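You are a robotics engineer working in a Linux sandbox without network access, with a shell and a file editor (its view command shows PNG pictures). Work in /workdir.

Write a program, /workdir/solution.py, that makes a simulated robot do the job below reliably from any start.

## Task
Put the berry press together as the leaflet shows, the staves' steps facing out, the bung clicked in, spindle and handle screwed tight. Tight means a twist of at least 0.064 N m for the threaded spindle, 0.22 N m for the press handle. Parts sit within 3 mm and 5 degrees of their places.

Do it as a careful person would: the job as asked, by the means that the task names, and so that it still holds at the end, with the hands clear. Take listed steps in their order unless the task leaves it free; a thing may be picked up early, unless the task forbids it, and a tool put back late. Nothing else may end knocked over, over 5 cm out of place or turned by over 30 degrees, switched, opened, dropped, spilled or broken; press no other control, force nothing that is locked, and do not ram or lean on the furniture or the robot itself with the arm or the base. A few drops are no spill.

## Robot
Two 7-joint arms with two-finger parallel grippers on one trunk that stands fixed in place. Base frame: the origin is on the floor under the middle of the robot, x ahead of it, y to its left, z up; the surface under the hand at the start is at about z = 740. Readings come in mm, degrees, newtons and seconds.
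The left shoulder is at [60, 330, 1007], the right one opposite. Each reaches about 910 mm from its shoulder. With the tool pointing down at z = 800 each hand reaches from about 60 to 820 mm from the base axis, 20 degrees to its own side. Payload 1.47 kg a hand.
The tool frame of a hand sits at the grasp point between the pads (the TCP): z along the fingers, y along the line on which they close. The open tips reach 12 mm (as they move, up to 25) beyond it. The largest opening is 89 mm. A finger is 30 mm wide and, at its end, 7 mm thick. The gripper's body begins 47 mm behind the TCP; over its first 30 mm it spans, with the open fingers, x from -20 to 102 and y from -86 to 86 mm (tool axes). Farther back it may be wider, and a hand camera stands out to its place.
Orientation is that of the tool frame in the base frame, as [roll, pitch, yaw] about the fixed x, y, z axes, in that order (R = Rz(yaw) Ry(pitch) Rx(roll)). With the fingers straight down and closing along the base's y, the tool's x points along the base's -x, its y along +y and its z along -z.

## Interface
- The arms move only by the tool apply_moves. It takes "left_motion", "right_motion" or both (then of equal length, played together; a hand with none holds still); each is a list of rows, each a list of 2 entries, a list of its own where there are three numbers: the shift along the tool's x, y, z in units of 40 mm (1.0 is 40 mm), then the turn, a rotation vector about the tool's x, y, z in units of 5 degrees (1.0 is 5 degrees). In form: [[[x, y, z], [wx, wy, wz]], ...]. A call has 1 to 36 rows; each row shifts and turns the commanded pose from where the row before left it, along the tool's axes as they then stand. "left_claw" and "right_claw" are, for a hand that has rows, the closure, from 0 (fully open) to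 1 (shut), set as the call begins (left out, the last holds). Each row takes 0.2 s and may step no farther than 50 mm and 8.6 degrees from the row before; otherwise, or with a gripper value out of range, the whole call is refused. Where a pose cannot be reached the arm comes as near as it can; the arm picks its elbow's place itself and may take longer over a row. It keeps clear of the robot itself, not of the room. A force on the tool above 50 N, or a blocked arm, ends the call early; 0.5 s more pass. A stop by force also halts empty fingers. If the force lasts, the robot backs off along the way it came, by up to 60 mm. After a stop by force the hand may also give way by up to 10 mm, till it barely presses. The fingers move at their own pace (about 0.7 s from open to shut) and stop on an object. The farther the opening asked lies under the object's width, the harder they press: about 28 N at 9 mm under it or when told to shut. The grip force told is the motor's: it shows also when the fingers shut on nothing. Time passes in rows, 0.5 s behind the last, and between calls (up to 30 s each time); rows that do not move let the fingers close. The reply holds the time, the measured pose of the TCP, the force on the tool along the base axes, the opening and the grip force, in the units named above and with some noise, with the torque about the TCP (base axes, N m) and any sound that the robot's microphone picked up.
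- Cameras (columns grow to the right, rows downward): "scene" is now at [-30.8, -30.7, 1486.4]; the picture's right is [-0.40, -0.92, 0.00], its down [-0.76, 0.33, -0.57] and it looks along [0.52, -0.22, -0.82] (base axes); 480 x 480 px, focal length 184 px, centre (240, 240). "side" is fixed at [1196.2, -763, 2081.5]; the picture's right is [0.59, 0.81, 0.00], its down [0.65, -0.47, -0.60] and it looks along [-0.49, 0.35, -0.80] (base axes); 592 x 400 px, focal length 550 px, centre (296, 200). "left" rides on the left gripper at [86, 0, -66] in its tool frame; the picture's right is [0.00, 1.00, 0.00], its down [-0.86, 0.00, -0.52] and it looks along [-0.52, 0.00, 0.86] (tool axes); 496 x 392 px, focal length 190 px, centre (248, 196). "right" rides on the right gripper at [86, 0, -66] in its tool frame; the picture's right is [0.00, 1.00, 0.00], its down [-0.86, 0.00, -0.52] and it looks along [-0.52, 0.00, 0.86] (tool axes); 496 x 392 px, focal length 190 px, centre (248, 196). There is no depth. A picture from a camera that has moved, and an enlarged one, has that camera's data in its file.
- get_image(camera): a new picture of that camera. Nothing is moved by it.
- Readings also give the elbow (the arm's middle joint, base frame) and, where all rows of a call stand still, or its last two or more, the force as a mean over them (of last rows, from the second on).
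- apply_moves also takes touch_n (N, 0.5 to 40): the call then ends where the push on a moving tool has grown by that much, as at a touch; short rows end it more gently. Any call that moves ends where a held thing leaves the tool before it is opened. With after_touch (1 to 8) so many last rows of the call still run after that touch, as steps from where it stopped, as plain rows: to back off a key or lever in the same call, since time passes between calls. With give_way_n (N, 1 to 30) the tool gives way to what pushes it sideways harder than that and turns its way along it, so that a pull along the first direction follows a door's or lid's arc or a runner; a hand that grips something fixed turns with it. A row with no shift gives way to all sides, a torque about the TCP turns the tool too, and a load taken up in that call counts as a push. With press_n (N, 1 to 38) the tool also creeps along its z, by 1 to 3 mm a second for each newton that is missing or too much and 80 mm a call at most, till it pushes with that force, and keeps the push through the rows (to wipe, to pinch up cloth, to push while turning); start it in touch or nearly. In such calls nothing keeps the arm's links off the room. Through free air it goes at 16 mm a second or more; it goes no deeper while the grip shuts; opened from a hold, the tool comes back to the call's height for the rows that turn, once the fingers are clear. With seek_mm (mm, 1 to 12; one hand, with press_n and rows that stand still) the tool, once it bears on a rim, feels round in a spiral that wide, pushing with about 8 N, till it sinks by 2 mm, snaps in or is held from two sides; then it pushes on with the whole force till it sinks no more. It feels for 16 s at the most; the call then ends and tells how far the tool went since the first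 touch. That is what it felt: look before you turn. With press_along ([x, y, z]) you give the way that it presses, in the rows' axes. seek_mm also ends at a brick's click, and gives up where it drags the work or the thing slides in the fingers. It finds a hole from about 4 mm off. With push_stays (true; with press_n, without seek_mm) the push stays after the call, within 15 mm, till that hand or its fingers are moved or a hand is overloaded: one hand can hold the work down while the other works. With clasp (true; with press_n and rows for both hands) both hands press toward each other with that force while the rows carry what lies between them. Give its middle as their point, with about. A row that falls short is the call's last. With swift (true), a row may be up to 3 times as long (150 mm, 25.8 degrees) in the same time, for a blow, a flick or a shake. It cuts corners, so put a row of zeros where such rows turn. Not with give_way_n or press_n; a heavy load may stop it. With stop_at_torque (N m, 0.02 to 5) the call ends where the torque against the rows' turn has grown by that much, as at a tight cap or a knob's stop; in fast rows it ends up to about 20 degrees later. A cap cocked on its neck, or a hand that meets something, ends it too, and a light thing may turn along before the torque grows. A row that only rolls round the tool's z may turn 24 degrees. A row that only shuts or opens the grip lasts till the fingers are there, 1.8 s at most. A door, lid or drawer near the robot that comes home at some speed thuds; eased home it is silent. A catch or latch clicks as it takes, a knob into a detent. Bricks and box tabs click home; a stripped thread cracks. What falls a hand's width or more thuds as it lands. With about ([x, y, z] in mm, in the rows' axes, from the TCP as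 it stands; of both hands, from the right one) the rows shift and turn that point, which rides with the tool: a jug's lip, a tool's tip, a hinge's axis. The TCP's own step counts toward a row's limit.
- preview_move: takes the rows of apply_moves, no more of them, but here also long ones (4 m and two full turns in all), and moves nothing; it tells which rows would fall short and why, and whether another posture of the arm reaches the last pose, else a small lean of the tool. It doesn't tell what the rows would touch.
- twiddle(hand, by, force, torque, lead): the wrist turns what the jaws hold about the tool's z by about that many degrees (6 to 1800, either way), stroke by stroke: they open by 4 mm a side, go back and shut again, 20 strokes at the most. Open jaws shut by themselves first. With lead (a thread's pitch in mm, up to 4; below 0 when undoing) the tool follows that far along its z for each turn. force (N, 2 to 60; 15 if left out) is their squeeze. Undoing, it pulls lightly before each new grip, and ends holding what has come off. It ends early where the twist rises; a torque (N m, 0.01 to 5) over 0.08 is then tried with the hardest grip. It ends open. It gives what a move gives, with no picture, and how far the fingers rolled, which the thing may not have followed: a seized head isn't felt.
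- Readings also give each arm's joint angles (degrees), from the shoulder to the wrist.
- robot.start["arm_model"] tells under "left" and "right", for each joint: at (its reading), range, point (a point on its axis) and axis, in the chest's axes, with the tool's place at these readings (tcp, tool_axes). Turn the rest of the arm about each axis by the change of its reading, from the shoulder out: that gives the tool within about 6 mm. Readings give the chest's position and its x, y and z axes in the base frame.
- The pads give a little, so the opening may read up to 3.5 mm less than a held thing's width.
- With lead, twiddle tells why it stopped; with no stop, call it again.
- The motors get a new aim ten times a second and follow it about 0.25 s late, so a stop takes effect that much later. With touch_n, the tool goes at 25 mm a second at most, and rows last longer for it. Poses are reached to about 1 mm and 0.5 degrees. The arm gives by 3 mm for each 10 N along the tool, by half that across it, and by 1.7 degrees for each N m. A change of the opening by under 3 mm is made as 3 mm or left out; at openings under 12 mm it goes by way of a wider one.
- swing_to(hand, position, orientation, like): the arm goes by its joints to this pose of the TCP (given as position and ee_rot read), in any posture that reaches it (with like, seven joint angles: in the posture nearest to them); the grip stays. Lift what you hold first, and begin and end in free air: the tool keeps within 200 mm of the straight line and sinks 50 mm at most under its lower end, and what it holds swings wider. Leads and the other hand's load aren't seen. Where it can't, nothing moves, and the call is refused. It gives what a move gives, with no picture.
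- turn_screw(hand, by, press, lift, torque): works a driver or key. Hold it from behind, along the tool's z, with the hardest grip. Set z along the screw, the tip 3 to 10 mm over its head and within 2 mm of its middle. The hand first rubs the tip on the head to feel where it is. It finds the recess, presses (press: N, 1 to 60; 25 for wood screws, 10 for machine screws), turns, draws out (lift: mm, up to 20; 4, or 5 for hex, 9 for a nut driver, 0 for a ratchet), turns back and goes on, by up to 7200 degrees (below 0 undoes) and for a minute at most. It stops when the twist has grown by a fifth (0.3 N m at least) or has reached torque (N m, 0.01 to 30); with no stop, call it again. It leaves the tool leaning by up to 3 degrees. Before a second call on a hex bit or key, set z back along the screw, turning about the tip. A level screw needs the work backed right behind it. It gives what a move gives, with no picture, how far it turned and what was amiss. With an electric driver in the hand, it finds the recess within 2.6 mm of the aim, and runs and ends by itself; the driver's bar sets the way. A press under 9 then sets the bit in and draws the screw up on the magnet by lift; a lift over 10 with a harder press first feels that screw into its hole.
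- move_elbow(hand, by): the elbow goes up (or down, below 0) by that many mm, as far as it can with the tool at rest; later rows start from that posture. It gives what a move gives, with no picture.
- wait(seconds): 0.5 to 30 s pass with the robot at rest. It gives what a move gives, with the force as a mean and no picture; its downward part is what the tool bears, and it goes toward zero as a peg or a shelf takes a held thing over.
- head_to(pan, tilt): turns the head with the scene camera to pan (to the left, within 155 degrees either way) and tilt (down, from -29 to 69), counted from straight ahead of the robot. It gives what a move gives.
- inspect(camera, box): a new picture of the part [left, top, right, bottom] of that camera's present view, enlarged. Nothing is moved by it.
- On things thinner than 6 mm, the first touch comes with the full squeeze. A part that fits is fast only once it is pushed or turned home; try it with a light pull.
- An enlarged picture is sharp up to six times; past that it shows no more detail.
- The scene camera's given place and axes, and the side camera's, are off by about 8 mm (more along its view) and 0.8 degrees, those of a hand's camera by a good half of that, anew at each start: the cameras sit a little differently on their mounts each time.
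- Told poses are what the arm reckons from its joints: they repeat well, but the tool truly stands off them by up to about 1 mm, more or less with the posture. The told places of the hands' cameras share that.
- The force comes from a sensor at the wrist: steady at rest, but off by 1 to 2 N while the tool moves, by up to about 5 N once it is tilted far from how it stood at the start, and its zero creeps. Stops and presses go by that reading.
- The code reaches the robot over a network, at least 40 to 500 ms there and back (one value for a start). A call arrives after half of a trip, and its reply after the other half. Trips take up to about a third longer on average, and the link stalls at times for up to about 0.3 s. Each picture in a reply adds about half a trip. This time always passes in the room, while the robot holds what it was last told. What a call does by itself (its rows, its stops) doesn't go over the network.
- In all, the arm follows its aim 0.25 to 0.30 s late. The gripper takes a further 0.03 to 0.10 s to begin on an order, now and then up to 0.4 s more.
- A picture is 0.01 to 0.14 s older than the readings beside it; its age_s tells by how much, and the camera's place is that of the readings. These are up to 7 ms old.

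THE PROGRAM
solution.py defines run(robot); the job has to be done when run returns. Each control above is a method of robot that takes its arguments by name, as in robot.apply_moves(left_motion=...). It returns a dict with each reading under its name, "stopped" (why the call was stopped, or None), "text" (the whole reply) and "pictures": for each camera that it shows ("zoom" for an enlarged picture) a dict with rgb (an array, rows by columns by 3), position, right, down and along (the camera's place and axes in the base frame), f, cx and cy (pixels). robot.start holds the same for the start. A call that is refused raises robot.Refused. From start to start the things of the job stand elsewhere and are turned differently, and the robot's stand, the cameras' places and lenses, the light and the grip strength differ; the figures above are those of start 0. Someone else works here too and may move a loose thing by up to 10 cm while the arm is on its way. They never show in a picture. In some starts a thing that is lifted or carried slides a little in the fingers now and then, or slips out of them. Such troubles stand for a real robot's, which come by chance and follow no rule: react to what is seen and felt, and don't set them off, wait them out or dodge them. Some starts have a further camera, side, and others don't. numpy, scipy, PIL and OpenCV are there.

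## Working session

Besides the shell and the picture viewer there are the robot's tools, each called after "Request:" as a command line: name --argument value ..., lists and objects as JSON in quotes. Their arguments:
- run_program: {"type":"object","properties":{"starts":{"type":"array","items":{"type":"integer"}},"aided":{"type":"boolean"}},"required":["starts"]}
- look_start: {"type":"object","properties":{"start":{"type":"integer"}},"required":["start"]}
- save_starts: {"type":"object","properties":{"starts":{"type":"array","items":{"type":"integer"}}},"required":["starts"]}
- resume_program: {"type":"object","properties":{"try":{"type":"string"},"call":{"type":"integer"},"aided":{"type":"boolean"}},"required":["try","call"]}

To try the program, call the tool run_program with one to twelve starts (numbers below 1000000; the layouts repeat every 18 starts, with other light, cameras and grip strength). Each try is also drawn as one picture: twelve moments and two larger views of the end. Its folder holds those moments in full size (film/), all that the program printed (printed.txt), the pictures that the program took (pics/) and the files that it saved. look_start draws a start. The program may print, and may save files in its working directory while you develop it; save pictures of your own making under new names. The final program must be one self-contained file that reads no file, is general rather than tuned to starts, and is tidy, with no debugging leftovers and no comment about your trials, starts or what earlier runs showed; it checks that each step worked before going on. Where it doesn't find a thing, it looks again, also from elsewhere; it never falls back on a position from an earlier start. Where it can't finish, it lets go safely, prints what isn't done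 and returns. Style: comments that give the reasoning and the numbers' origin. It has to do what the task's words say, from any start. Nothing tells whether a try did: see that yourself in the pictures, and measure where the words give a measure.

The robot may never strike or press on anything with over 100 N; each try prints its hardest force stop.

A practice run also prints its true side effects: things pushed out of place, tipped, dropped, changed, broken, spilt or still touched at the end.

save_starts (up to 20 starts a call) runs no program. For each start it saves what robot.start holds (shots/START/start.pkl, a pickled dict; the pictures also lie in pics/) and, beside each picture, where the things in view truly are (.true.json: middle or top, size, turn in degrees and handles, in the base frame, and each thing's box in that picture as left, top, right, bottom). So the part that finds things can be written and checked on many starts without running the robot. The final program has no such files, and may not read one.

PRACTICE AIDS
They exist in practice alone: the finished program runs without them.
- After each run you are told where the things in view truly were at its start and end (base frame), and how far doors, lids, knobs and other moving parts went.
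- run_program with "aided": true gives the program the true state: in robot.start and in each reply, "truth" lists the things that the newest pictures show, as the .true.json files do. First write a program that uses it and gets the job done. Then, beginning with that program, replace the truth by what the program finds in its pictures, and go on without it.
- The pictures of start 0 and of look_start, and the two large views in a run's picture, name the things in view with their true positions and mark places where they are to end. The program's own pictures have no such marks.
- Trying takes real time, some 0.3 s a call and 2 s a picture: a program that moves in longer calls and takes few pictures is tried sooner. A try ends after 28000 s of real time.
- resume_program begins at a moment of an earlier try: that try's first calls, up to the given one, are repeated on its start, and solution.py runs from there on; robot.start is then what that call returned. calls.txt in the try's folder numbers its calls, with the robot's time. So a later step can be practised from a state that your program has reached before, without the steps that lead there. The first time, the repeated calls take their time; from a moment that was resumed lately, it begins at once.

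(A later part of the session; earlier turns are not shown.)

```bash
cd /workdir && cat src/c_arm.py src/e_plan.py
```

```text
# ----------------------------------------------------------------------------------- arm

FULL_OPENING = 88.8
# The hand camera in the tool frame, from the task: columns right, down, along, position.
CAMERA = np.array([[0, -0.8556, -0.5176, 86], [1, 0, 0, 0], [0, -0.5176, 0.8556, -66],
                   [0, 0, 0, 1]])
# From the arm model: the two long links, and the wrist's centre behind and beside the TCP.
UPPER_ARM, FOREARM, WRIST_BEHIND, WRIST_ASIDE = 297.7, 351.2, 247.0, 76.0
LONGEST_STRETCH = UPPER_ARM + FOREARM - 9       # the elbow is kept a little bent


def gripper_boxes(opening):
    """The hand as boxes (low corner, high corner) in the tool frame, for y >= 0 only: it is
    symmetric. The first five are one finger with its links, then comes the palm."""
    half, tip = opening / 2, tip_length(opening)
    return np.array([
        [(-PAD, half, tip - 8), (PAD, half + 7, tip)],
        [(-PAD, half, tip - 40), (PAD, half + 12, tip - 8)],
        [(-PAD, half, tip - 47), (PAD, half + 17, tip - 34)],
        [(-19, half, tip - 56), (19, min(half + 34, 80), tip - 47)],
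        [(-20, min(half, 20), -75), (20, min(half + 50, 86), tip - 56)],
        [(-22, -50, -70), (30, 50, -46.5)],
        [(-42, -64, -165), (42, 64, -66)],              # body
        [(62, -27, -125), (120, 27, -50)],              # camera
        [(-62, -30, -126), (-33, 30, -73)],             # connector
        [(-62, -62, -300), (62, 62, -150)],             # flange
    ], float)


class Arm:
    """One arm, with its latest readings and its camera."""

    def __init__(self, robot, side):
        self.robot, self.side = robot, side
        self.sign = 1 if side == 'left' else -1
        self.shoulder = np.array([60, 330 * self.sign, 1007.0])
        self.mount = STILL          # the camera's true pose in the frame of its told one
        self.calibrated = False
        self.table_colour = None
        self.riders, self.grip = [], None       # the part that it holds, and how
        self.failures = []          # poses that it turned out not to reach
        self.heard = ''
        self.read(robot.start)

    @property
    def pose(self):
        return self.tool

    def read(self, reply):
        self.reply = reply
        self.heard += ''.join(line for line in reply.get('text', '').splitlines()
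                              if line.startswith('heard'))
        self.tool = shift(*reply[self.side + '_position'])
        self.tool[:3, :3] = Rotation.from_euler('xyz', reply[self.side + '_ee_rot'],
                                                degrees=True).as_matrix()
        self.force = np.array(reply[self.side + '_force'])
        self.opening = reply[self.side + '_gripper_width']
        return reply

    # --- reach

    def azimuth(self, pose):
        x, y = pose[:2, 3] - self.shoulder[:2]
        return np.degrees(np.arctan2(y, x))

    def wrist(self, pose):
        """From the shoulder to the wrist's centre, with the elbow up."""
        axis = pose[:3, 2]
        behind = pose[:3, 3] - WRIST_BEHIND * axis - self.shoulder
        aside = behind - axis * (behind @ axis)
        return behind - WRIST_ASIDE * aside / max(np.linalg.norm(aside), 1e-6)

    def split(self, pose):
        """The pose's lean (a rotation vector) and its yaw counted from the arm's direction."""
        pivot = np.cross((0, 0, -1), pose[:3, 2])
        size = np.linalg.norm(pivot)
        lean = pivot / max(size, 1e-9) * np.degrees(np.arctan2(size, -pose[2, 2]))
        upright = turn(*-lean) @ pose
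        yaw = np.degrees(np.arctan2(-upright[0, 1], upright[1, 1]))
        return lean, (yaw - self.azimuth(pose)) % 360

    def strain(self, pose):
        """0 for an easy pose, growing toward the arm's limits, infinite beyond them."""
        stretch = np.linalg.norm(self.wrist(pose))
        # The last joint's stops lie at yaws of 5 and 355 when the elbow is up.
        winding = abs(self.split(pose)[1] - 180)
        if not 135 < stretch < LONGEST_STRETCH or winding > 160:
            return np.inf
        return (max(0, stretch - 610) / 10 + max(0, 220 - stretch) / 20
                + max(0, winding - 110) / 15)

    def failed_at(self, pose):
        return any(distance < 30 and angle < 20
                   for distance, angle in (gap(pose, failure) for failure in self.failures))

    # --- moving

    def path(self, start, end, step=45.0, from_here=False):
        """Poses on the straight way, turning so that the last joint never meets its stop."""
        (lean0, yaw0), (lean1, yaw1) = self.split(start), self.split(end)
        if from_here:
            joint = self.reply[self.side + '_joint angles'][6]
            yaw0 += 360 * round((180 + self.sign * joint - yaw0) / 360)
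        if gap(start, end)[1] < 15 and abs(yaw1 - yaw0) > 300:
            yaw1 += 360 * round((yaw0 - yaw1) / 360)
        yaw0, yaw1 = yaw0 + self.azimuth(start), yaw1 + self.azimuth(end)
        way = end[:3, 3] - start[:3, 3]
        angle = abs(yaw1 - yaw0) + np.linalg.norm(lean1 - lean0)
        count = int(max(np.linalg.norm(way) / step, angle / 8)) + 1
        return [shift(*start[:3, 3] + s * way) @ turn(*lean0 + s * (lean1 - lean0))
                @ turn(z=yaw0 + s * (yaw1 - yaw0)) @ DOWN
                for s in np.arange(1, count + 1) / count]

    def rows(self, poses):
        """The rows that lead through the poses, in units of 40 mm and 5 degrees."""
        steps = [inverse(a) @ b for a, b in zip([self.tool] + poses, poses)]
        return [[(s[:3, 3] / 40).tolist(), (rotation_vector(s) / 5).tolist()] for s in steps]

    def play(self, rows, opening=None, **options):
        """Run the rows. Returns why they were stopped, or None."""
        if opening is not None:
            options[self.side + '_claw'] = float(np.clip(1 - opening / FULL_OPENING, 0, 1))
        for first in range(0, len(rows), 36):
            options[self.side + '_motion'] = rows[first:first + 36]
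            if self.read(self.robot.apply_moves(**options))['stopped']:
                break
        return self.reply['stopped']

    def track(self, stops, step):
        poses = self.path(self.tool, stops[0], step, from_here=True)
        for start, end in zip(stops, stops[1:]):
            poses += self.path(start, end, step)
        return poses

    def move(self, *stops, step=45.0, **options):
        return self.play(self.rows(self.track(stops, step)), **options)

    def feel(self, pose, force, step=2.0):
        """Go toward `pose` until the push has grown by `force`. Rows of 2 mm make 10 mm/s,
        at which the late stop adds little. Returns how far above `pose` the tool ends."""
        self.move(pose, step=step, touch_n=force)
        return self.tool[2, 3] - pose[2, 3]

    def settle(self, pose, tolerance=0.5):
        """Go there and take out the error that the joints' friction leaves."""
        for _ in range(3):
            distance, angle = gap(self.tool, pose)
            if distance < tolerance and angle < 0.4:
                break
            self.move(pose)

    def jaws(self, opening):
        self.play([[[0, 0, 0], [0, 0, 0]]], opening)

    def lift_elbow(self):
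        """The elbow sags sideways over many moves, which would eat up the joints' ranges."""
        wrist = self.wrist(self.tool)
        length = np.linalg.norm(wrist)
        along = (UPPER_ARM ** 2 - FOREARM ** 2 + length ** 2) / (2 * length)
        rise = wrist[2] / length
        highest = (self.shoulder[2] + along * rise
                   + np.sqrt(max(0, (UPPER_ARM ** 2 - along ** 2) * (1 - rise ** 2))))
        sag = highest - self.reply[self.side + '_elbow'][2]
        if sag > 45:
            try:
                self.read(self.robot.move_elbow(hand=self.side, by=float(min(sag, 150))))
            except self.robot.Refused:
                pass

    # --- looking

    def camera(self):
        return self.tool @ CAMERA @ self.mount

    def aim(self, point, distance, yaw, tilt):
        """The tool's pose from which the camera looks straight at `point`."""
        camera = tool_pose((0, 0, 0), yaw, tilt) @ CAMERA
        return tool_pose(point - distance * camera[:3, 2] - camera[:3, 3], yaw, tilt)

    def picture(self, box=None):
        if box is None:
            data = self.robot.get_image(camera=self.side)['pictures'][self.side]
        else:
            data = self.robot.inspect(camera=self.side, box=box)['pictures']['zoom']
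        return Picture(self, data)

    def close_up(self, things, border=15.0):
        """A picture enlarged on the things, with a border of so many mm."""
        whole = self.robot.start['pictures'][self.side]
        size = np.array(whole['rgb'].shape[1::-1])
        points = carry(inverse(self.camera()), np.vstack([thing.skin() for thing in things]))
        scale = whole['f'] / points[:, 2:].clip(30)
        low = ((points[:, :2] - border) * scale).min(0) + (whole['cx'], whole['cy'])
        high = ((points[:, :2] + border) * scale).max(0) + (whole['cx'], whole['cy'])
        low, high = low.clip(0, size), high.clip(0, size)
        half = size / 2 * np.clip(((high - low) / size).max(), 1 / 6, 1)   # sharp up to six times
        middle = np.clip((low + high) / 2, half, size - half)
        return self.picture([round(value) for value in (*middle - half, *middle + half)])

    def quarters(self):
        """The whole view in four enlarged pictures that overlap a little."""
        height, width = self.robot.start['pictures'][self.side]['rgb'].shape[:2]
        w, h = round(0.54 * width), round(0.54 * height)
        return [self.picture([u, v, u + w, v + h])
                for u in (0, width - w) for v in (0, height - h)]


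# ------------------------------------------------------------------------------ planning

# Hands and loads travel this far over the table: above the spindle in its holder (118 mm),
# the tallest loose thing, wherever someone may have put it.
CRUISE = 135.0
# Room kept around each of gripper_boxes. The fingers get little because there is little:
# a pad passes the neighbouring staves by 1.8 mm.
MARGINS = np.array([0.5, 0.5, 1, 0, 0, 1, 8, 8, 8, 12])
WRIST_RADIUS = 85.0
# Costs are in rough units of risk: 3 for a grip that leans by 15 degrees, 2 for a tight spot.
RELAY_COST = 8.0


class Seat:
    """A part's place in the press."""

    def __init__(self, name, kind, pose, entry, push=6.0, lean=8.0, threaded=False):
        """`pose` is in the base's frame. `entry` is how far above it the part meets the rim
        that guides it, `push` the force to get it down from there, and `lean` how far the
        hand may lean."""
        self.name, self.kind, self.pose = name, kind, pose
        self.entry, self.push, self.lean, self.threaded = entry, push, lean, threaded


class Stance:
    """Where a hand is when it holds a part in one place, and how hard that is."""

    def __init__(self, arm, grip, tool, rise, cost, seat=None):
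        self.arm, self.grip, self.tool, self.cost, self.seat = arm, grip, tool, cost, seat
        self.hover = raised(tool, rise)
        self.part_pose = tool @ inverse(grip.tool)


class Planner:
    """Finds grips, places and ways for one part among the other things."""

    def __init__(self, things, area, part=None):
        self.part, self.area = part, area
        others = [thing for thing in things if thing is not part]
        nothing = [np.zeros((0, 3))]
        self.points = np.vstack(nothing + [thing.skin() for thing in others])
        self.underfoot = np.vstack(nothing + [thing.skin() for thing in others
                                              if thing.kind is not LEAFLET])

    def spare(self, arm, tool, opening, load=None):
        """The room that the hand has beyond its margins; below 0 it would touch something.
        `load` holds the points of what it carries, in the tool frame."""
        boxes = gripper_boxes(opening)
        points = carry(inverse(tool), self.points)
        points = points[(points ** 2).sum(1) < 420 ** 2]
        wrist = carry(inverse(tool), arm.wrist(tool) + arm.shoulder)
        room = np.linalg.norm(points - wrist, axis=1).min(initial=500) - WRIST_RADIUS
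        if load is not None:
            outside = np.maximum(load.min(0) - points, points - load.max(0)).clip(0)
            room = min(room, np.linalg.norm(outside, axis=1).min(initial=500),
                       carry(tool, load)[:, 2].min() - TABLE)
        points[:, 1] = abs(points[:, 1])
        points = points[(abs(points[:, 0] - 30) < 120) & (points[:, 1] < 115), None]
        outside = np.maximum(boxes[:, 0] - points, points - boxes[:, 1]).clip(0)
        distances = np.linalg.norm(outside, axis=2).min(0, initial=500)
        up = tool[2, :3] * (1, -np.sign(tool[2, 1]), 1)
        heights = tool[2, 3] + (boxes * up).min(1).sum(1) - TABLE
        # The table's height is known well, so coming near it is no cause for worry.
        heights = np.where(heights < MARGINS, heights, heights + 20)
        return min(room, (np.minimum(distances, heights) - MARGINS).min())

    def rise(self, pose):
        """How far the part has to be lifted from there to travel freely."""
        skin = carry(pose, self.part.kind.shape.skin)
        near = np.linalg.norm(self.underfoot[:, :2] - skin.mean(0)[:2], axis=1)
        top = self.underfoot[near < self.part.kind.radius + 50, 2].max(initial=0)
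        return max(max(top + 20, TABLE + CRUISE) - skin[:, 2].min(), 30)

    def stance(self, arm, grip, pose, rise, seat=None):
        """The best stance with that grip on the part at `pose`, or None."""
        threaded = seat and seat.threaded
        options = []
        for symmetry in WASHER.symmetries if threaded else self.part.kind.symmetries:
            tool = pose @ symmetry @ grip.tool
            if -tool[2, 2] < np.cos(np.radians(seat.lean if seat else 62)):
                continue
            if abs(tool[2, 1]) > 0.4 or arm.failed_at(tool):
                continue
            # Starting a thread takes more than half a turn of the wrist in one go.
            yaw = arm.split(tool)[1]
            if threaded and yaw < 240:
                continue
            cost = arm.strain(tool) + arm.strain(raised(tool, rise)) + abs(yaw - 180) / 200
            if cost < np.inf:
                options.append((cost + grip.cost, tool))
        best = None
        for cost, tool in sorted(options, key=lambda option: option[0]):
            if best and cost >= best.cost:
                break
            spare = min(self.spare(arm, raised(tool, up), grip.loose) for up in (0, 30))
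            cost += 12 / (2 + np.clip(spare, 0, 10)) - 1
            if spare > 0 and (not best or cost < best.cost):
                best = Stance(arm, grip, tool, rise, cost, seat)
        return best

    def stances(self, holds, pose, seat=None):
        """For each (arm, grip) that can hold the part at `pose`, its best stance."""
        rise = self.rise(pose)
        found = {hold: self.stance(*hold, pose, rise, seat) for hold in holds}
        return {hold: stance for hold, stance in found.items() if stance}

    def free_spots(self, goal):
        """Bare places on the table, the roomiest and nearest to the way to `goal` first."""
        (x0, y0), (x1, y1) = self.area
        border = max(self.part.kind.radius, 50)
        spots = np.mgrid[x0 + border:x1 - border:20, y0 + border:y1 - border:20].reshape(2, -1).T
        room = cKDTree(self.points[:, :2]).query(spots)[0] - self.part.kind.radius
        detour = sum(np.linalg.norm(spots - end[:2, 3], axis=1) for end in (self.part.pose, goal))
        chosen = []
        for k in np.argsort(detour - 6 * room.clip(max=70)):
            if room[k] > 0 and all(np.linalg.norm(spots[k] - spot) > 55 for spot in chosen):
                chosen.append(spots[k])
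        return chosen[:30]

    def relays(self, holds, onward, goal, rests, thorough=False):
        """For each of `holds`, the best stance in which to set the part down so that one of
        the holds in `onward` can take it on. Both map holds to what they cost besides."""
        best, floor = {}, min(onward.values(), default=0)
        takers = sorted(onward, key=onward.get)
        for rank, spot in enumerate(self.free_spots(goal)):
            for rest in rests:
                span = 360 / self.part.kind.fold if rest is STILL else 360
                for yaw in np.arange(0, span, 30):
                    pose = shift(*spot, TABLE) @ turn(z=yaw) @ rest
                    rise = self.rise(pose)
                    taker = next(filter(None, (self.stance(*hold, pose, rise)
                                               for hold in takers)), None)
                    if not taker:
                        continue
                    extra = taker.cost + onward[taker.arm, taker.grip] + rank / 10
                    found = self.stances(holds, pose)
                    for hold, stance in found.items():
                        stance.cost += extra + RELAY_COST
                        if hold not in best or stance.cost < best[hold].cost:
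                            best[hold] = stance
            # The longer the search has gone on, the less choosy it is.
            cheapest = min((stance.cost for stance in best.values()), default=np.inf)
            if cheapest < RELAY_COST + floor + rank / 2 + 2 and not thorough:
                break
        return best

    def route(self, holds, all_holds, seat, goal):
        """The best first leg toward the seat, whose pose is `goal`: one of `holds` (mapped to
        their costs), in the stance where it lets go. Up to two stops on the table are tried.
        Only the right hand works at the press."""
        def total(stance):
            return stance.cost + holds[stance.arm, stance.grip]

        def costs(stances):
            return {hold: stance.cost for hold, stance in stances.items()}

        def at_seat(some):
            return self.stances([hold for hold in some if hold[0].side == 'right'], goal, seat)

        rests = self.part.kind.rests
        legs = list(at_seat(holds).values())
        if min(map(total, legs), default=np.inf) > RELAY_COST + 3:
            last = costs(at_seat(all_holds))
            legs += self.relays(holds, last, goal, rests[:1]).values()
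            if not legs:
                before_last = costs(self.relays(all_holds, last, goal, rests[:1], thorough=True))
                legs += self.relays(holds, before_last, goal, rests).values()
        return min(legs, key=total, default=None)

    def way(self, arm, goal):
        """The stops of a trip to `goal`: up, across and down, as low as is safe."""
        load = carry(arm.riders[0].local, arm.riders[0].kind.shape.skin) if arm.riders else None

        def within_reach(pose):
            inward = shift(*-15 * turn(z=arm.azimuth(pose))[:3, 0])
            for _ in range(15):
                if np.linalg.norm(arm.wrist(pose)) > LONGEST_STRETCH:
                    pose = inward @ pose
            return pose

        ends = arm.tool, goal
        wanted = min(15, *(self.spare(arm, end, arm.opening, load) - 1 for end in ends))
        ways = []
        for extra in (0, 30, 60, 100, 150, 200):
            top = max(end[2, 3] for end in ends) + extra
            stops = [within_reach(raised(end, top - end[2, 3])) for end in ends] + [goal]
            spare = min(self.spare(arm, pose, arm.opening, load) for pose in arm.track(stops, 25))
            if spare >= wanted:
                return stops
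            ways.append((spare, stops))
        return max(ways, key=lambda way: way[0])[1]
```

```bash
cd /workdir && cat src/d_vision.py; cat dev/ed.py dev/rec.py dev/main_dev.py dev/off.py; cat build.sh; ls runs/022_start0
```

```text
# -------------------------------------------------------------------------------- vision

class Picture:
    """A hand camera's picture, with where it was taken from."""

    def __init__(self, arm, data):
        self.arm, self.opening = arm, arm.opening
        self.told = np.eye(4)
        self.told[:3] = np.c_[data['right'], data['down'], data['along'], data['position']]
        # Arrays count from the first pixel's middle, the camera's data from its corner.
        self.lens = np.array([[data['f'], 0, data['cx'] - 0.5],
                              [0, data['f'], data['cy'] - 0.5], [0, 0, 1]])
        # The root evens out the grain and gives edges in the shade their due.
        self.image = cv2.GaussianBlur(16 * np.sqrt(data['rgb'].astype(np.float32) + 4),
                                      (0, 0), 0.8)
        self.grain = float(np.median(np.linalg.norm(np.diff(self.image, axis=1), axis=2)))
        self.mask = self.open_view()

    @property
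    def camera(self):
        return self.told @ self.arm.mount

    def project(self, points):
        """Pixel coordinates and depths."""
        rays = carry(inverse(self.camera), points) @ self.lens.T
        return rays[:, :2] / np.maximum(rays[:, 2:], 1.0), rays[:, 2]

    def open_view(self, things=()):
        """A mask of the pixels that show neither the hand nor any of the things."""
        mask = np.ones(self.image.shape[:2], np.uint8)
        tool = self.told @ inverse(CAMERA)
        bodies = [carry(tool, box_corners(low - 1, high + 1) * (1, side, 1))
                  for low, high in gripper_boxes(self.opening)[:6] for side in (1, -1)]
        bodies += [carry(thing.pose, corners) for thing in things
                   for corners, _ in thing.kind.shape.solids]
        for corners in bodies:
            pixels, depths = self.project(corners)
            if depths.min() > 1:
                outline = cv2.convexHull(np.clip(pixels, -3e4, 3e4).astype(np.int32))
                cv2.fillConvexPoly(mask, outline, 0)
        return cv2.erode(mask, np.ones((5, 5), np.uint8), borderValue=0)

    def shows(self, points, others=()):
        """For each point, whether it is in the open view and not behind one of `others`."""
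        pixels, depths = self.project(points)
        height, width = self.mask.shape
        u, v = np.round(np.clip(pixels, 0, (width - 1, height - 1))).astype(int).T
        seen = (depths > 20) & (self.mask[v, u] > 0)
        eye = self.camera[:3, 3]
        for other in others:
            rays, toward = points - eye, other.middle - eye
            nearest = np.clip(rays @ toward / (rays ** 2).sum(1), 0, 1)[:, None] * rays
            near = seen & (np.linalg.norm(nearest - toward, axis=1) < other.kind.radius)
            if near.any():
                into = inverse(other.pose)
                seen[near] = ~other.kind.shape.hides(carry(into, points[near]), carry(into, eye))
        return seen

    def sample(self, pixels):
        pixels = pixels.astype(np.float32)
        return cv2.remap(self.image, pixels[..., 0], pixels[..., 1], cv2.INTER_CUBIC,
                         borderMode=cv2.BORDER_REPLICATE)

    def colours(self, points):
        """The logarithms of red, green and blue at these points."""
        return 2 * np.log(self.sample(self.project(points)[0][None])[0].clip(1) / 16)


class Trace:
    """The visible model edges of some things, laid over one picture."""

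    def __init__(self, picture, group, others):
        self.picture = picture
        eye = picture.camera[:3, 3]
        points, tangents = [], []
        for thing in group:
            p, t = thing.kind.shape.edges(carry(inverse(thing.pose), eye))
            points.append(carry(thing.pose, p))
            tangents.append(t @ thing.pose[:3, :3].T)
        points, tangents = np.vstack(points), np.vstack(tangents)
        blockers = group + [other for other in others if other not in group]
        seen = picture.shows(points, blockers)
        self.points, self.tangents = points[seen], tangents[seen]

    def profiles(self, motion, reach):
        """With the things moved by `motion`, the contrast across each edge point for offsets
        of up to `reach` pixels, in half pixels; also the points, and the pixels by which each
        moves across its edge per mm along x, y and z."""
        points = carry(motion, self.points)
        pixels, _ = self.picture.project(points)
        along = self.picture.project(points + 0.1 * self.tangents @ motion[:3, :3].T)[0] - pixels
        along /= np.linalg.norm(along, axis=1, keepdims=True).clip(1e-9)
        across = along[:, ::-1] * (1, -1)
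        rates = np.stack([((self.picture.project(points + 0.1 * axis)[0] - pixels)
                           * across).sum(1) / 0.1 for axis in np.eye(3)], 1)
        offsets = np.arange(-2 * reach - 1, 2 * reach + 2) / 2
        line = pixels[:, None] + offsets[:, None] * across[:, None]
        values = sum(self.picture.sample(line + k * along[:, None]) for k in (-2, 0, 2)) / 3
        contrast = np.linalg.norm(values[:, 2:] - values[:, :-2], axis=2)
        return contrast, points, rates

    def clarity(self, contrast):
        """Contrast on a scale from 0 (grain) to 1 (a sure edge)."""
        return contrast ** 2 / (contrast ** 2 + (1.5 + 1.5 * self.picture.grain) ** 2)


def twist_rates(points, rates, frame):
    """Pixels per mm and per degree, for shifts along and turns about the axes of `frame`."""
    torque = np.cross(points - frame[:3, 3], rates) * np.pi / 180
    return np.hstack([rates @ frame[:3, :3], torque @ frame[:3, :3]])


def twisted(frame, twist):
    """The motion that shifts and turns along the axes of `frame`."""
    return frame @ shift(*twist[:3]) @ turn(*twist[3:]) @ inverse(frame)


def vote(traces, frame, spread):
    """Of some thousand motions within +-`spread`, the one that lays most edges on contrast.
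    Also returns the spread that is left, or None once that is down to a few pixels."""
    twists = np.random.default_rng(0).uniform(-1, 1, (4000, 6)) * spread
    twists[0] = 0
    grid = 2 / len(twists) ** (1 / np.count_nonzero(spread))    # their spacing, in spreads
    score, all_rates = 0, []
    for trace in traces:
        _, points, rates = trace.profiles(STILL, 1)
        rates = twist_rates(points, rates, frame)
        all_rates.append(rates)
        extent = np.median(np.linalg.norm(rates * spread, axis=1))
        reach = int(min(2 * extent + 4, 120))
        clarity = trace.clarity(trace.profiles(STILL, reach)[0]).astype(np.float32)
        # Peaks count, not busy areas; they are widened so that the samples cannot miss them.
        width = max(2.0, grid * extent)
        clarity = (cv2.GaussianBlur(clarity, (0, 1), width)
                   - 0.7 * cv2.GaussianBlur(clarity, (0, 1), 3 * width))
        some = np.arange(0, len(points), len(points) // 400 + 1)
        columns = np.round(2 * (twists @ rates[some].T + reach)).clip(0, 4 * reach).astype(int)
        score = score + clarity[some, columns].mean(1) * len(points)
    # A freedom that moves the edges little, such as depth, is narrowed down less.
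    leverage = np.sqrt((np.vstack(all_rates) ** 2).mean(0)) + 1e-9
    pixels = 0.35 * (leverage * spread).max()
    left = np.minimum(spread, pixels / leverage) if pixels > 2 else None
    return twisted(frame, twists[np.argmax(score)]), left


def matches(trace, motion, reach):
    """For each edge point the offset to the picture's edge nearest to it, and its weight."""
    contrast, points, rates = trace.profiles(motion, reach)
    offsets = np.arange(-2 * reach + 1, 2 * reach) / 2
    before, middle, after = contrast[:, :-2], contrast[:, 1:-1], contrast[:, 2:]
    peaks = middle * (middle >= before) * (middle > after)
    best = (np.arange(len(points)), (peaks * np.exp(-1.4 * (offsets / reach) ** 2)).argmax(1))
    bend = np.minimum(before[best] - 2 * middle[best] + after[best], -1e-6)
    found = offsets[best[1]] + np.clip((before[best] - after[best]) / bend / 4, -0.25, 0.25)
    return found, trace.clarity(peaks[best]), points, rates


def fit(group, pictures, others, spread, frame=None, mount_spread=None, search=True):
    """Move the things of `group` together so that their edges fit the pictures.

    `spread` is how far off they may be along and about the axes of `frame` (by default the
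    room's axes, at the first thing). With `mount_spread` the camera's mount is fitted too.
    Returns the share of the edges that the pictures bear out."""
    if frame is None:
        frame = shift(*group[0].middle)
    spread = np.array(spread, float)

    def traces():
        return [t for t in (Trace(p, group, others) for p in pictures) if len(t.points) > 8]

    def apply(motion):
        for thing, pose in [(thing, motion @ thing.pose) for thing in group]:
            thing.pose = pose

    found, left = traces(), spread if search else None
    while found and left is not None:
        motion, left = vote(found, frame, left)
        apply(motion)
        found = traces()
    motion = STILL
    if not found:
        return 0.0
    spreads = np.r_[spread, np.zeros(6) if mount_spread is None else mount_spread]
    so_far = np.zeros(12)
    for reach in (5, 4, 3, 2, 2):
        offsets, weights, rates = [], [], []
        for trace in found:
            offset, weight, points, rate = matches(trace, motion, reach)
            offsets.append(offset)
            weights.append(weight)
            rates.append(np.hstack([twist_rates(points, rate, frame),
                                    -twist_rates(points, rate, trace.picture.camera)]))
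        offsets, weights = np.concatenate(offsets), np.concatenate(weights)
        rates, step = np.vstack(rates) * spreads, np.zeros(12)
        for _ in range(4):          # least squares, with stray matches weighted down
            trust = weights / (1 + ((offsets - rates @ step) / (reach / 3)) ** 2)
            stiffness = 4.0         # how hard each freedom is drawn to where it began
            step = np.linalg.solve(rates.T * trust @ rates + stiffness * np.eye(12),
                                   rates.T * trust @ offsets - stiffness * so_far)
        so_far += step
        step = step * spreads
        motion = twisted(frame, step[:6]) @ motion
        if mount_spread is not None:
            arm = pictures[0].arm
            arm.mount = arm.mount @ shift(*step[6:9]) @ turn(*step[9:])
    apply(motion)
    return support(group, pictures, others)


def support(group, pictures, others):
    """The share of the visible model edges that lie on an edge of the pictures."""
    votes = [np.zeros(10)]          # so that a few chance matches do not make a high share
    for picture in pictures:
        trace = Trace(picture, group, others)
        if len(trace.points):
            offset, weight, _, rates = matches(trace, STILL, 4)
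            allowed = 0.8 + 0.3 * np.linalg.norm(rates, axis=1)     # a pixel, and 0.3 mm
            votes.append(weight * np.exp(-0.5 * (offset / allowed) ** 2))
    return float(np.concatenate(votes).mean())


def median_colour(points, pictures, blockers):
    """The colour at the points that are in view, over the table's, as logarithms."""
    colours = []
    for picture in pictures:
        seen = picture.shows(points, blockers)
        if seen.any():
            colours.append(picture.colours(points[seen]) - picture.arm.table_colour)
    return np.median(np.vstack(colours), 0) if colours else np.zeros(3)


def colour_doubt(thing, pictures, others):
    """What to take off the support if the thing's colour, against that of the table 15 mm
    around it, is not its kind's. Glare changes colours a lot, so the bounds are wide."""
    skin = thing.skin()
    outline = skin[ConvexHull(skin[:, :2]).vertices]
    around = np.vstack([outline + s * (np.roll(outline, 1, 0) - outline) for s in (0, 0.3, 0.6)])
    outward = around[:, :2] - thing.middle[:2]
    around[:, :2] += 15 * outward / np.linalg.norm(outward, axis=1, keepdims=True)
    around[:, 2] = TABLE
    blockers = [thing] + thing.riders + list(others)
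    colour = (median_colour(skin[::len(skin) // 600 + 1], pictures, blockers)
              - median_colour(around, pictures, blockers))
    expected = thing.kind.colour
    misfit = ((colour.mean(), colour[2] - colour[0]) - expected) / (0.1 + 0.35 * abs(expected))
    return min(0.04 * misfit @ misfit, 0.3)


class TopView:
    """Pictures laid flat on planes over a part of the table, to search them for a shape."""
    CELL = 2.0

    def __init__(self, pictures, low, high, known=()):
        self.pictures, self.low = pictures, np.array(low, float)
        self.size = tuple(((high - self.low) / self.CELL).astype(int) + 1)
        self.masks = [picture.open_view(known) for picture in pictures]
        self.images = []
        for picture in pictures:    # smoothed down to the cells' size
            per_cell = picture.lens[0, 0] * self.CELL / (picture.camera[2, 3] - TABLE)
            self.images.append(cv2.GaussianBlur(picture.image, (0, 0), max(0.3 * per_cell, 0.1)))
        self.layers = {}

    def place(self, row, column, yaw):
        return shift(*self.low + self.CELL * np.array([column, row]), TABLE) @ turn(z=yaw)

    def flattened(self, height):
        """Each picture as it falls on the plane at that height, and where it does."""
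        plane = np.array([[self.CELL, 0, self.low[0]], [0, self.CELL, self.low[1]],
                          [0, 0, TABLE + height], [0, 0, 1]])
        flags = cv2.WARP_INVERSE_MAP | cv2.INTER_LINEAR
        for picture, image, mask in zip(self.pictures, self.images, self.masks):
            warp = picture.lens @ (inverse(picture.camera) @ plane)[:3]
            valid = cv2.warpPerspective(mask, warp, self.size, flags=flags)
            yield (cv2.warpPerspective(image, warp, self.size, flags=flags),
                   cv2.erode(valid, np.ones((3, 3), np.uint8)).astype(np.float32))

    def colours(self):
        """The table's plane, as logarithms over the table's colour; 0 where it is unseen."""
        total, count = 0, 1e-3
        for picture, (flat, valid) in zip(self.pictures, self.flattened(0)):
            colours = 2 * np.log(flat.clip(1) / 16) - picture.arm.table_colour
            total, count = total + colours * valid[..., None], count + valid[..., None]
        return total / count

    def layer(self, height):
        """Edge directions in the plane at that height, as (cos, sin) of twice their angle."""
        if height not in self.layers:
            total, count = 0, 0.3
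            for flat, valid in self.flattened(height):
                dx, dy = (cv2.Sobel(flat, -1, k, 1 - k, scale=1 / 8) for k in (1, 0))
                xx, yy, xy = (np.einsum('ijk,ijk->ij', a, b)
                              for a, b in ((dx, dx), (dy, dy), (dx, dy)))
                total = total + np.stack([xx - yy, 2 * xy]) * (valid / (xx + yy + 25))
                count = count + valid
            self.layers[height] = [cv2.GaussianBlur(f, (0, 0), 0.8) for f in total / count]
        return self.layers[height]

    def table_edges(self, inside):
        """The table's corners: around the point `inside`, the nearest lines along which it
        gets darker by a sixth. The robot stands square to the table."""
        brightness, corners = self.colours().mean(2), []
        for profiles, low, start in zip((brightness, brightness.T), self.low, inside):
            rise = np.median(profiles[:, 6:] - profiles[:, :-6], axis=0)
            places = low + self.CELL * (np.arange(len(rise)) + 3)
            corners.append((max(places[(rise > 0.17) & (places < start)], default=places[0]),
                            min(places[(rise < -0.17) & (places > start)], default=places[-1])))
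        return np.transpose(corners)

    def leaflet(self):
        """The pose of the leaflet's lower edge, and how well it shows, up to 1.

        Its print would mislead the edge search, but its paper is plain to see: the ratio of
        blue to red is some 40 % above the wood's."""
        colours = self.colours()
        paper = np.clip((colours[..., 2] - colours[..., 0] - 0.1) / 0.2, 0, 1).astype(np.float32)
        cells = self.CELL * np.mgrid[-130:131, -130:131]
        best = (0, None)
        for yaw in np.arange(-60, 61, 1.5):
            back, along = np.tensordot(turn(z=-yaw)[:2, :2], cells[::-1], 1)
            behind = (abs(back - 12) < 12) & (abs(along) < 212)
            around = (abs(back) < 24) & (abs(along) < 250) & ~behind
            kernel = ((1.0 * behind - around) / behind.sum()).astype(np.float32)
            score = cv2.filter2D(paper, -1, kernel, borderType=cv2.BORDER_CONSTANT)
            if score.max() > best[0]:
                best = score.max(), self.place(*np.unravel_index(score.argmax(), score.shape), yaw)
        return best

    def candidates(self, shapes, yaws, number):
        """The best places for the level edges of `shapes`, a list of (shape, pose on the
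        table at the origin). Returns poses to multiply those by, best first."""
        eye = np.array([0, 0, 3000.0])
        points, tangents = [], []
        for shape, pose in shapes:
            p, t = shape.edges(carry(inverse(pose), eye))
            seen = ~shape.hides(p, carry(inverse(pose), eye))
            points.append(carry(pose, p[seen]))
            tangents.append(t[seen] @ pose[:3, :3].T)
        points, tangents = np.vstack(points), np.vstack(tangents)
        level = (abs(tangents[:, 2]) < 0.3) & (points[:, 2] > 0.5)
        points, tangents = points[level], tangents[level]
        heights = np.round(points[:, 2] / 4) * 4
        half = int(np.linalg.norm(points[:, :2], axis=1).max() / self.CELL) + 2
        scores = []
        for yaw in yaws:
            cells = np.round(carry(turn(z=yaw), points) / self.CELL).astype(int) + half
            angle = 2 * (np.arctan2(tangents[:, 1], tangents[:, 0]) + np.radians(yaw + 90))
            score = 0
            for height in np.unique(heights):
                here = heights == height
                for field, wave in zip(self.layer(height), (np.cos, np.sin)):
                    kernel = np.zeros((2 * half + 1,) * 2, np.float32)
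                    np.add.at(kernel, (cells[here, 1], cells[here, 0]), wave(angle[here]))
                    score = score + cv2.filter2D(field, -1, kernel,
                                                 borderType=cv2.BORDER_CONSTANT)
            scores.append(score)
        best, which = np.max(scores, 0), np.argmax(scores, 0)
        poses = []
        for _ in range(number):
            row, column = np.unravel_index(best.argmax(), best.shape)
            poses.append(self.place(row, column, yaws[which[row, column]]))
            cv2.circle(best, (int(column), int(row)), 7, -np.inf, -1)
        return poses


def on_table(xy, degrees):
    """How far off a thing that rests on the table may be: it can only slide and spin."""
    return xy, xy, 0, 0, 0, degrees


def sharpest(pictures, points, number):
    """The pictures that show most of the points, and largest."""
    points = points[::len(points) // 200 + 1]
    scores = [(picture.shows(points) * picture.lens[0, 0]
               / picture.project(points)[1].clip(20)).sum() for picture in pictures]
    return [pictures[k] for k in np.argsort(scores)[::-1][:number] if scores[k] > 0]


def choose_lookalike(thing, pictures, others, slack=3):
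    """Try the turns after which the thing looks nearly the same, and keep the best."""
    start, results = thing.pose, []
    # The base turns about its axis: the spout puts its middle off that.
    pivot = start if thing.kind is BASE else shift(*thing.middle)
    for angle in (0, *thing.kind.lookalikes):
        thing.pose = pivot @ turn(z=angle) @ inverse(pivot) @ start
        score = fit([thing] + thing.riders, pictures, others, on_table(slack, 3), search=slack > 1)
        results.append((score, thing.pose))
    score, thing.pose = max(results, key=lambda result: result[0])
    return score


def search(thing, view, known, height_slack=0):
    """Move the thing, with what stands in it, to its likeliest place on the table in a
    TopView. Returns how well the pictures bear that out."""
    kind, group, results = thing.kind, [thing] + thing.riders, []
    large = kind.radius > 100
    step = int(np.clip(200 / kind.radius, 2, 12))           # 3.5 mm at its far end
    for rest in kind.rests:
        span = 36 if kind is BASE else 360 // kind.fold if rest is STILL else 360
        yaws = [0] if kind.fold == ROUND and rest is STILL else np.arange(0, span, step)
        shapes = [(kind.shape, rest)] + [(rider.kind.shape, rider.local) for rider in thing.riders]
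        for pose in view.candidates(shapes, yaws, 3 if large else 5):
            thing.pose = pose @ rest
            pictures = sharpest(view.pictures, thing.skin(), 6 if large else 4)
            score = fit(group, pictures, known, (4, 4, height_slack, 0, 0, step))
            results.append((score - colour_doubt(thing, pictures, known), thing.pose))
    score, thing.pose = max(results, key=lambda result: result[0])
    if thing.kind.fold == 1 or thing.pose[2, 2] < 0.5:
        choose_lookalike(thing, sharpest(view.pictures, thing.skin(), 4), known)
    return score


def refit(group, pictures, others, near, far, frame=None):
    """Fit within the spread `near`. If that is not convincing search within `far`, and take
    the result only if it is clearly better, as a wide search can lock on to the background."""
    score = fit(group, pictures, others, near, frame)
    if score < 0.7:
        first = [thing.pose for thing in group]
        wide = fit(group, pictures, others, far, frame)
        if wide > score + 0.08:
            return wide
        for thing, pose in zip(group, first):
            thing.pose = pose
    return score
A='/workdir/src/a_geometry.py';B='/workdir/src/b_parts.py';C='/workdir/src/c_arm.py';D='/workdir/src/d_vision.py';E='/workdir/src/e_plan.py';F='/workdir/src/f_job.py'
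def sub(f,a,b,n=1):
    s=open(f).read(); assert a in s,(f,a); open(f,'w').write(s.replace(a,b) if n==0 else s.replace(a,b,n))
def cut(f,a,b,new):
    s=open(f).read(); i=s.index(a); j=s.index(b,i) if b else len(s); open(f,'w').write(s[:i]+new+s[j:])

# ---- dev only: record pictures
import pickle
RAW=[]
_init=Picture.__init__
def _rec(self,arm,data):
    _init(self,arm,data);self.index=len(RAW)
    RAW.append(dict(data=dict(data),side=arm.side,opening=arm.opening,tool=arm.tool,mount=arm.mount,table=arm.table_colour,truth=arm.reply.get('truth')))
Picture.__init__=_rec
def dump(**kw): pickle.dump(dict(raw=RAW,**kw),open('shots.pkl','wb'))

_run=run
def run(robot):
    try: _run(robot)
    finally: dump()
import sys,pickle,glob,json,time
sys.path.insert(0,'/workdir')
from core import *
import core
np.set_printoptions(suppress=True,linewidth=200,precision=2)
class FA:
    def __init__(s): s.mount=STILL; s.opening=88.8; s.table_colour=None; s.side='right'
def load(path):
    D=pickle.load(open(path+'/shots.pkl','rb'))
    arms={'left':FA(),'right':FA()};P=[]
    for r in D['raw']:
        a=arms[r['side']];a.opening=r['opening'];p=Picture(a,r['data']);p.raw=r;P.append(p)
        if r['table'] is not None:a.table_colour=r['table']
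        a.mount=r['mount']
    return D,arms,P
def truth(n):
    T={}
    for f in glob.glob('/workdir/shots/%d/pics/*.true.json'%(n%18)):
        for t in json.load(open(f))['things']: T[(t['name'],tuple(t['centre']))]=t
    return list(T.values())
def overlay(p,things,others=(),scale=1):
    im=np.ascontiguousarray(p.raw['data']['rgb']).copy()
    if scale!=1: im=cv2.resize(im,None,fx=scale,fy=scale,interpolation=cv2.INTER_CUBIC)
    for t in things:
        tr=Trace(p,[t],list(others) or list(things))
        if len(tr.points):
            for u,v in p.project(tr.points)[0]:
                u,v=int(round((u+.5)*scale-.5)),int(round((v+.5)*scale-.5))
                if 0<=v<im.shape[0] and 0<=u<im.shape[1]: im[v,u]=(0,255,0)
    return im
RUNS=sorted(glob.glob('/workdir/runs/021_*'),key=lambda s:int(s.split('start')[-1]))
def num(r): return int(r.split('start')[-1])
#!/bin/bash
cd /workdir; cat src/*.py > core.py; cat core.py "$@" > solution.py; python3 -c "import ast;ast.parse(open('solution.py').read())"
calls.txt
film
film.png
pics
printed.txt
shots.pkl
solution.py
```

```bash
cd /workdir && head -5 runs/022_start0/calls.txt | cut -c1-250; awk '{print $2,$3}' runs/022_start0/calls.txt | sed 's/[0-9.]*//g' | sort | uniq -c | sort -rn | head; ls -la --time-style=full-iso runs/022_start0 runs/021_start0 | head -30; ls runs/022_start0/pics | wc -l; ls -la --time-style=full-iso solution.py; du -sh runs; df -h . | tail -1
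```

```text
1 0.9 s apply_moves
2 1.8 s apply_moves
3 6.3 s apply_moves
4 12.6 s apply_moves
5 12.8 s get_image
   1283  s
runs/022_start0:
total 90124
drwxr-xr-x  4 agent agent     4096 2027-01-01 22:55:20.006624221 +0000 .
drwxr-xr-x 33 agent agent     4096 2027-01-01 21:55:57.066473942 +0000 ..
-rw-r--r--  1 agent agent    31083 1970-01-01 00:00:00.000000000 +0000 calls.txt
drwxr-xr-x  2 agent agent     4096 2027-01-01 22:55:19.906624217 +0000 film
-rw-r--r--  1 agent agent  1320201 1970-01-01 00:00:00.000000000 +0000 film.png
drwxr-xr-x  2 agent agent    12288 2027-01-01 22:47:39.695288263 +0000 pics
-rw-r--r--  1 agent agent    25617 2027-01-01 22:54:25.030945092 +0000 printed.txt
-rw-r--r--  1 agent agent 90780480 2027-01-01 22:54:25.070621904 +0000 shots.pkl
-rw-r--r--  1 agent agent    85151 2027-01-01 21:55:57.075526838 +0000 solution.py
318
-rw-r--r-- 1 agent agent 85151 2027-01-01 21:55:06.446471807 +0000 solution.py
597M	runs
/dev/vda        252G  2.1G   80G   3% /ls: cannot access 'runs/021_start0': No such file or directory
```

```bash
cd /workdir; ls runs; ls runs/022_start0/pics | tail -20
```

```text
002_start0
003_start0
004_start0
005_start0
006_start0
007_start0
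008_start0
009_start0
010_start0
011_start0
012_start0
013_start0
014_start0
015_start0
016_start0
017_start0
018_start0
019_start0
020_start0
020_start22
021_start1
021_start12
021_start13
021_start2
021_start3
021_start5
021_start6
021_start7
021_start8
021_start9
022_start0
884_zoom.json
884_zoom.png
885_zoom.json
885_zoom.png
886_zoom.json
886_zoom.png
887_zoom.json
887_zoom.png
889_zoom.json
889_zoom.png
890_zoom.json
890_zoom.png
891_zoom.json
891_zoom.png
892_zoom.json
892_zoom.png
894_zoom.json
894_zoom.png
896_zoom.json
896_zoom.png
```

```bash
cd /workdir && for r in runs/021_* runs/020_*; do echo $r $(stat -c %y $r/solution.py | cut -c12-19) $(stat -c %y $r/printed.txt | cut -c12-19) $(stat -c %y $r/film | cut -c12-19) $(wc -l < $r/calls.txt) $(tail -1 $r/calls.txt); done; awk '{print $4}' runs/022_start0/calls.txt | sort | uniq -c; cd runs/022_start0/pics; for f in $(ls *.png | sort -n | awk 'NR%8==0'); do n=${f%%_*}; echo $f $(stat -c %y $f | cut -c12-19) $(sed -n "$((10#$n))p" ../calls.txt); done
```

```text
runs/021_start1 21:12:03 21:12:37 21:13:00 30 30 54.5 s inspect
runs/021_start12 21:12:02 21:12:36 21:12:57 30 30 48.3 s inspect
runs/021_start13 21:12:39 21:13:09 21:13:29 30 30 48.4 s inspect
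runs/021_start2 21:12:02 21:12:32 21:12:51 30 30 42.9 s inspect
runs/021_start3 21:12:21 21:12:57 21:13:20 30 30 52.6 s inspect
runs/021_start5 21:12:23 21:12:56 21:13:14 30 30 42.0 s inspect
runs/021_start6 21:12:22 21:12:55 21:13:14 30 30 42.6 s inspect
runs/021_start7 21:12:41 21:13:09 21:13:27 30 30 40.8 s inspect
runs/021_start8 21:12:21 21:12:54 21:13:13 30 30 41.1 s inspect
runs/021_start9 21:12:03 21:12:35 21:12:53 30 30 41.8 s inspect
runs/020_start0 21:08:30 21:08:56 21:09:14 30 30 44.1 s inspect
runs/020_start22 21:08:26 21:08:54 21:09:15 30 30 48.2 s inspect
   1124 apply_moves
      1 get_image
    154 inspect
      1 move_elbow
      3 twiddle
015_zoom.png 00:00:00 15 35.8 s inspect
029_zoom.png 00:00:00 29 50.0 s inspect
044_zoom.png 00:00:00 44 114.2 s apply_moves
098_zoom.png 00:00:00 98 248.7 s apply_moves
151_zoom.png 00:00:00 151 338.0 s apply_moves
223_zoom.png 00:00:00 223 575.3 s apply_moves
282_zoom.png 00:00:00 282 668.3 s apply_moves
325_zoom.png 00:00:00 325 737.9 s inspect
366_zoom.png 00:00:00 366 814.2 s inspect
410_zoom.png 00:00:00 410 882.5 s apply_moves
467_zoom.png 00:00:00 467 956.1 s apply_moves
578_zoom.png 00:00:00 578 1104.2 s apply_moves
657_zoom.png 00:00:00 657 1247.8 s apply_moves
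712_zoom.png 00:00:00 712 1331.3 s apply_moves
881_zoom.png 00:00:00 881 1514.3 s apply_moves
891_zoom.png 00:00:00 891 1524.7 s apply_moves
1042_zoom.png 00:00:00 1042 1683.1 s apply_moves
1052_zoom.png 00:00:00 1052 1693.3 s apply_moves
1197_zoom.png 00:00:00 1197 1847.7 s apply_moves
```

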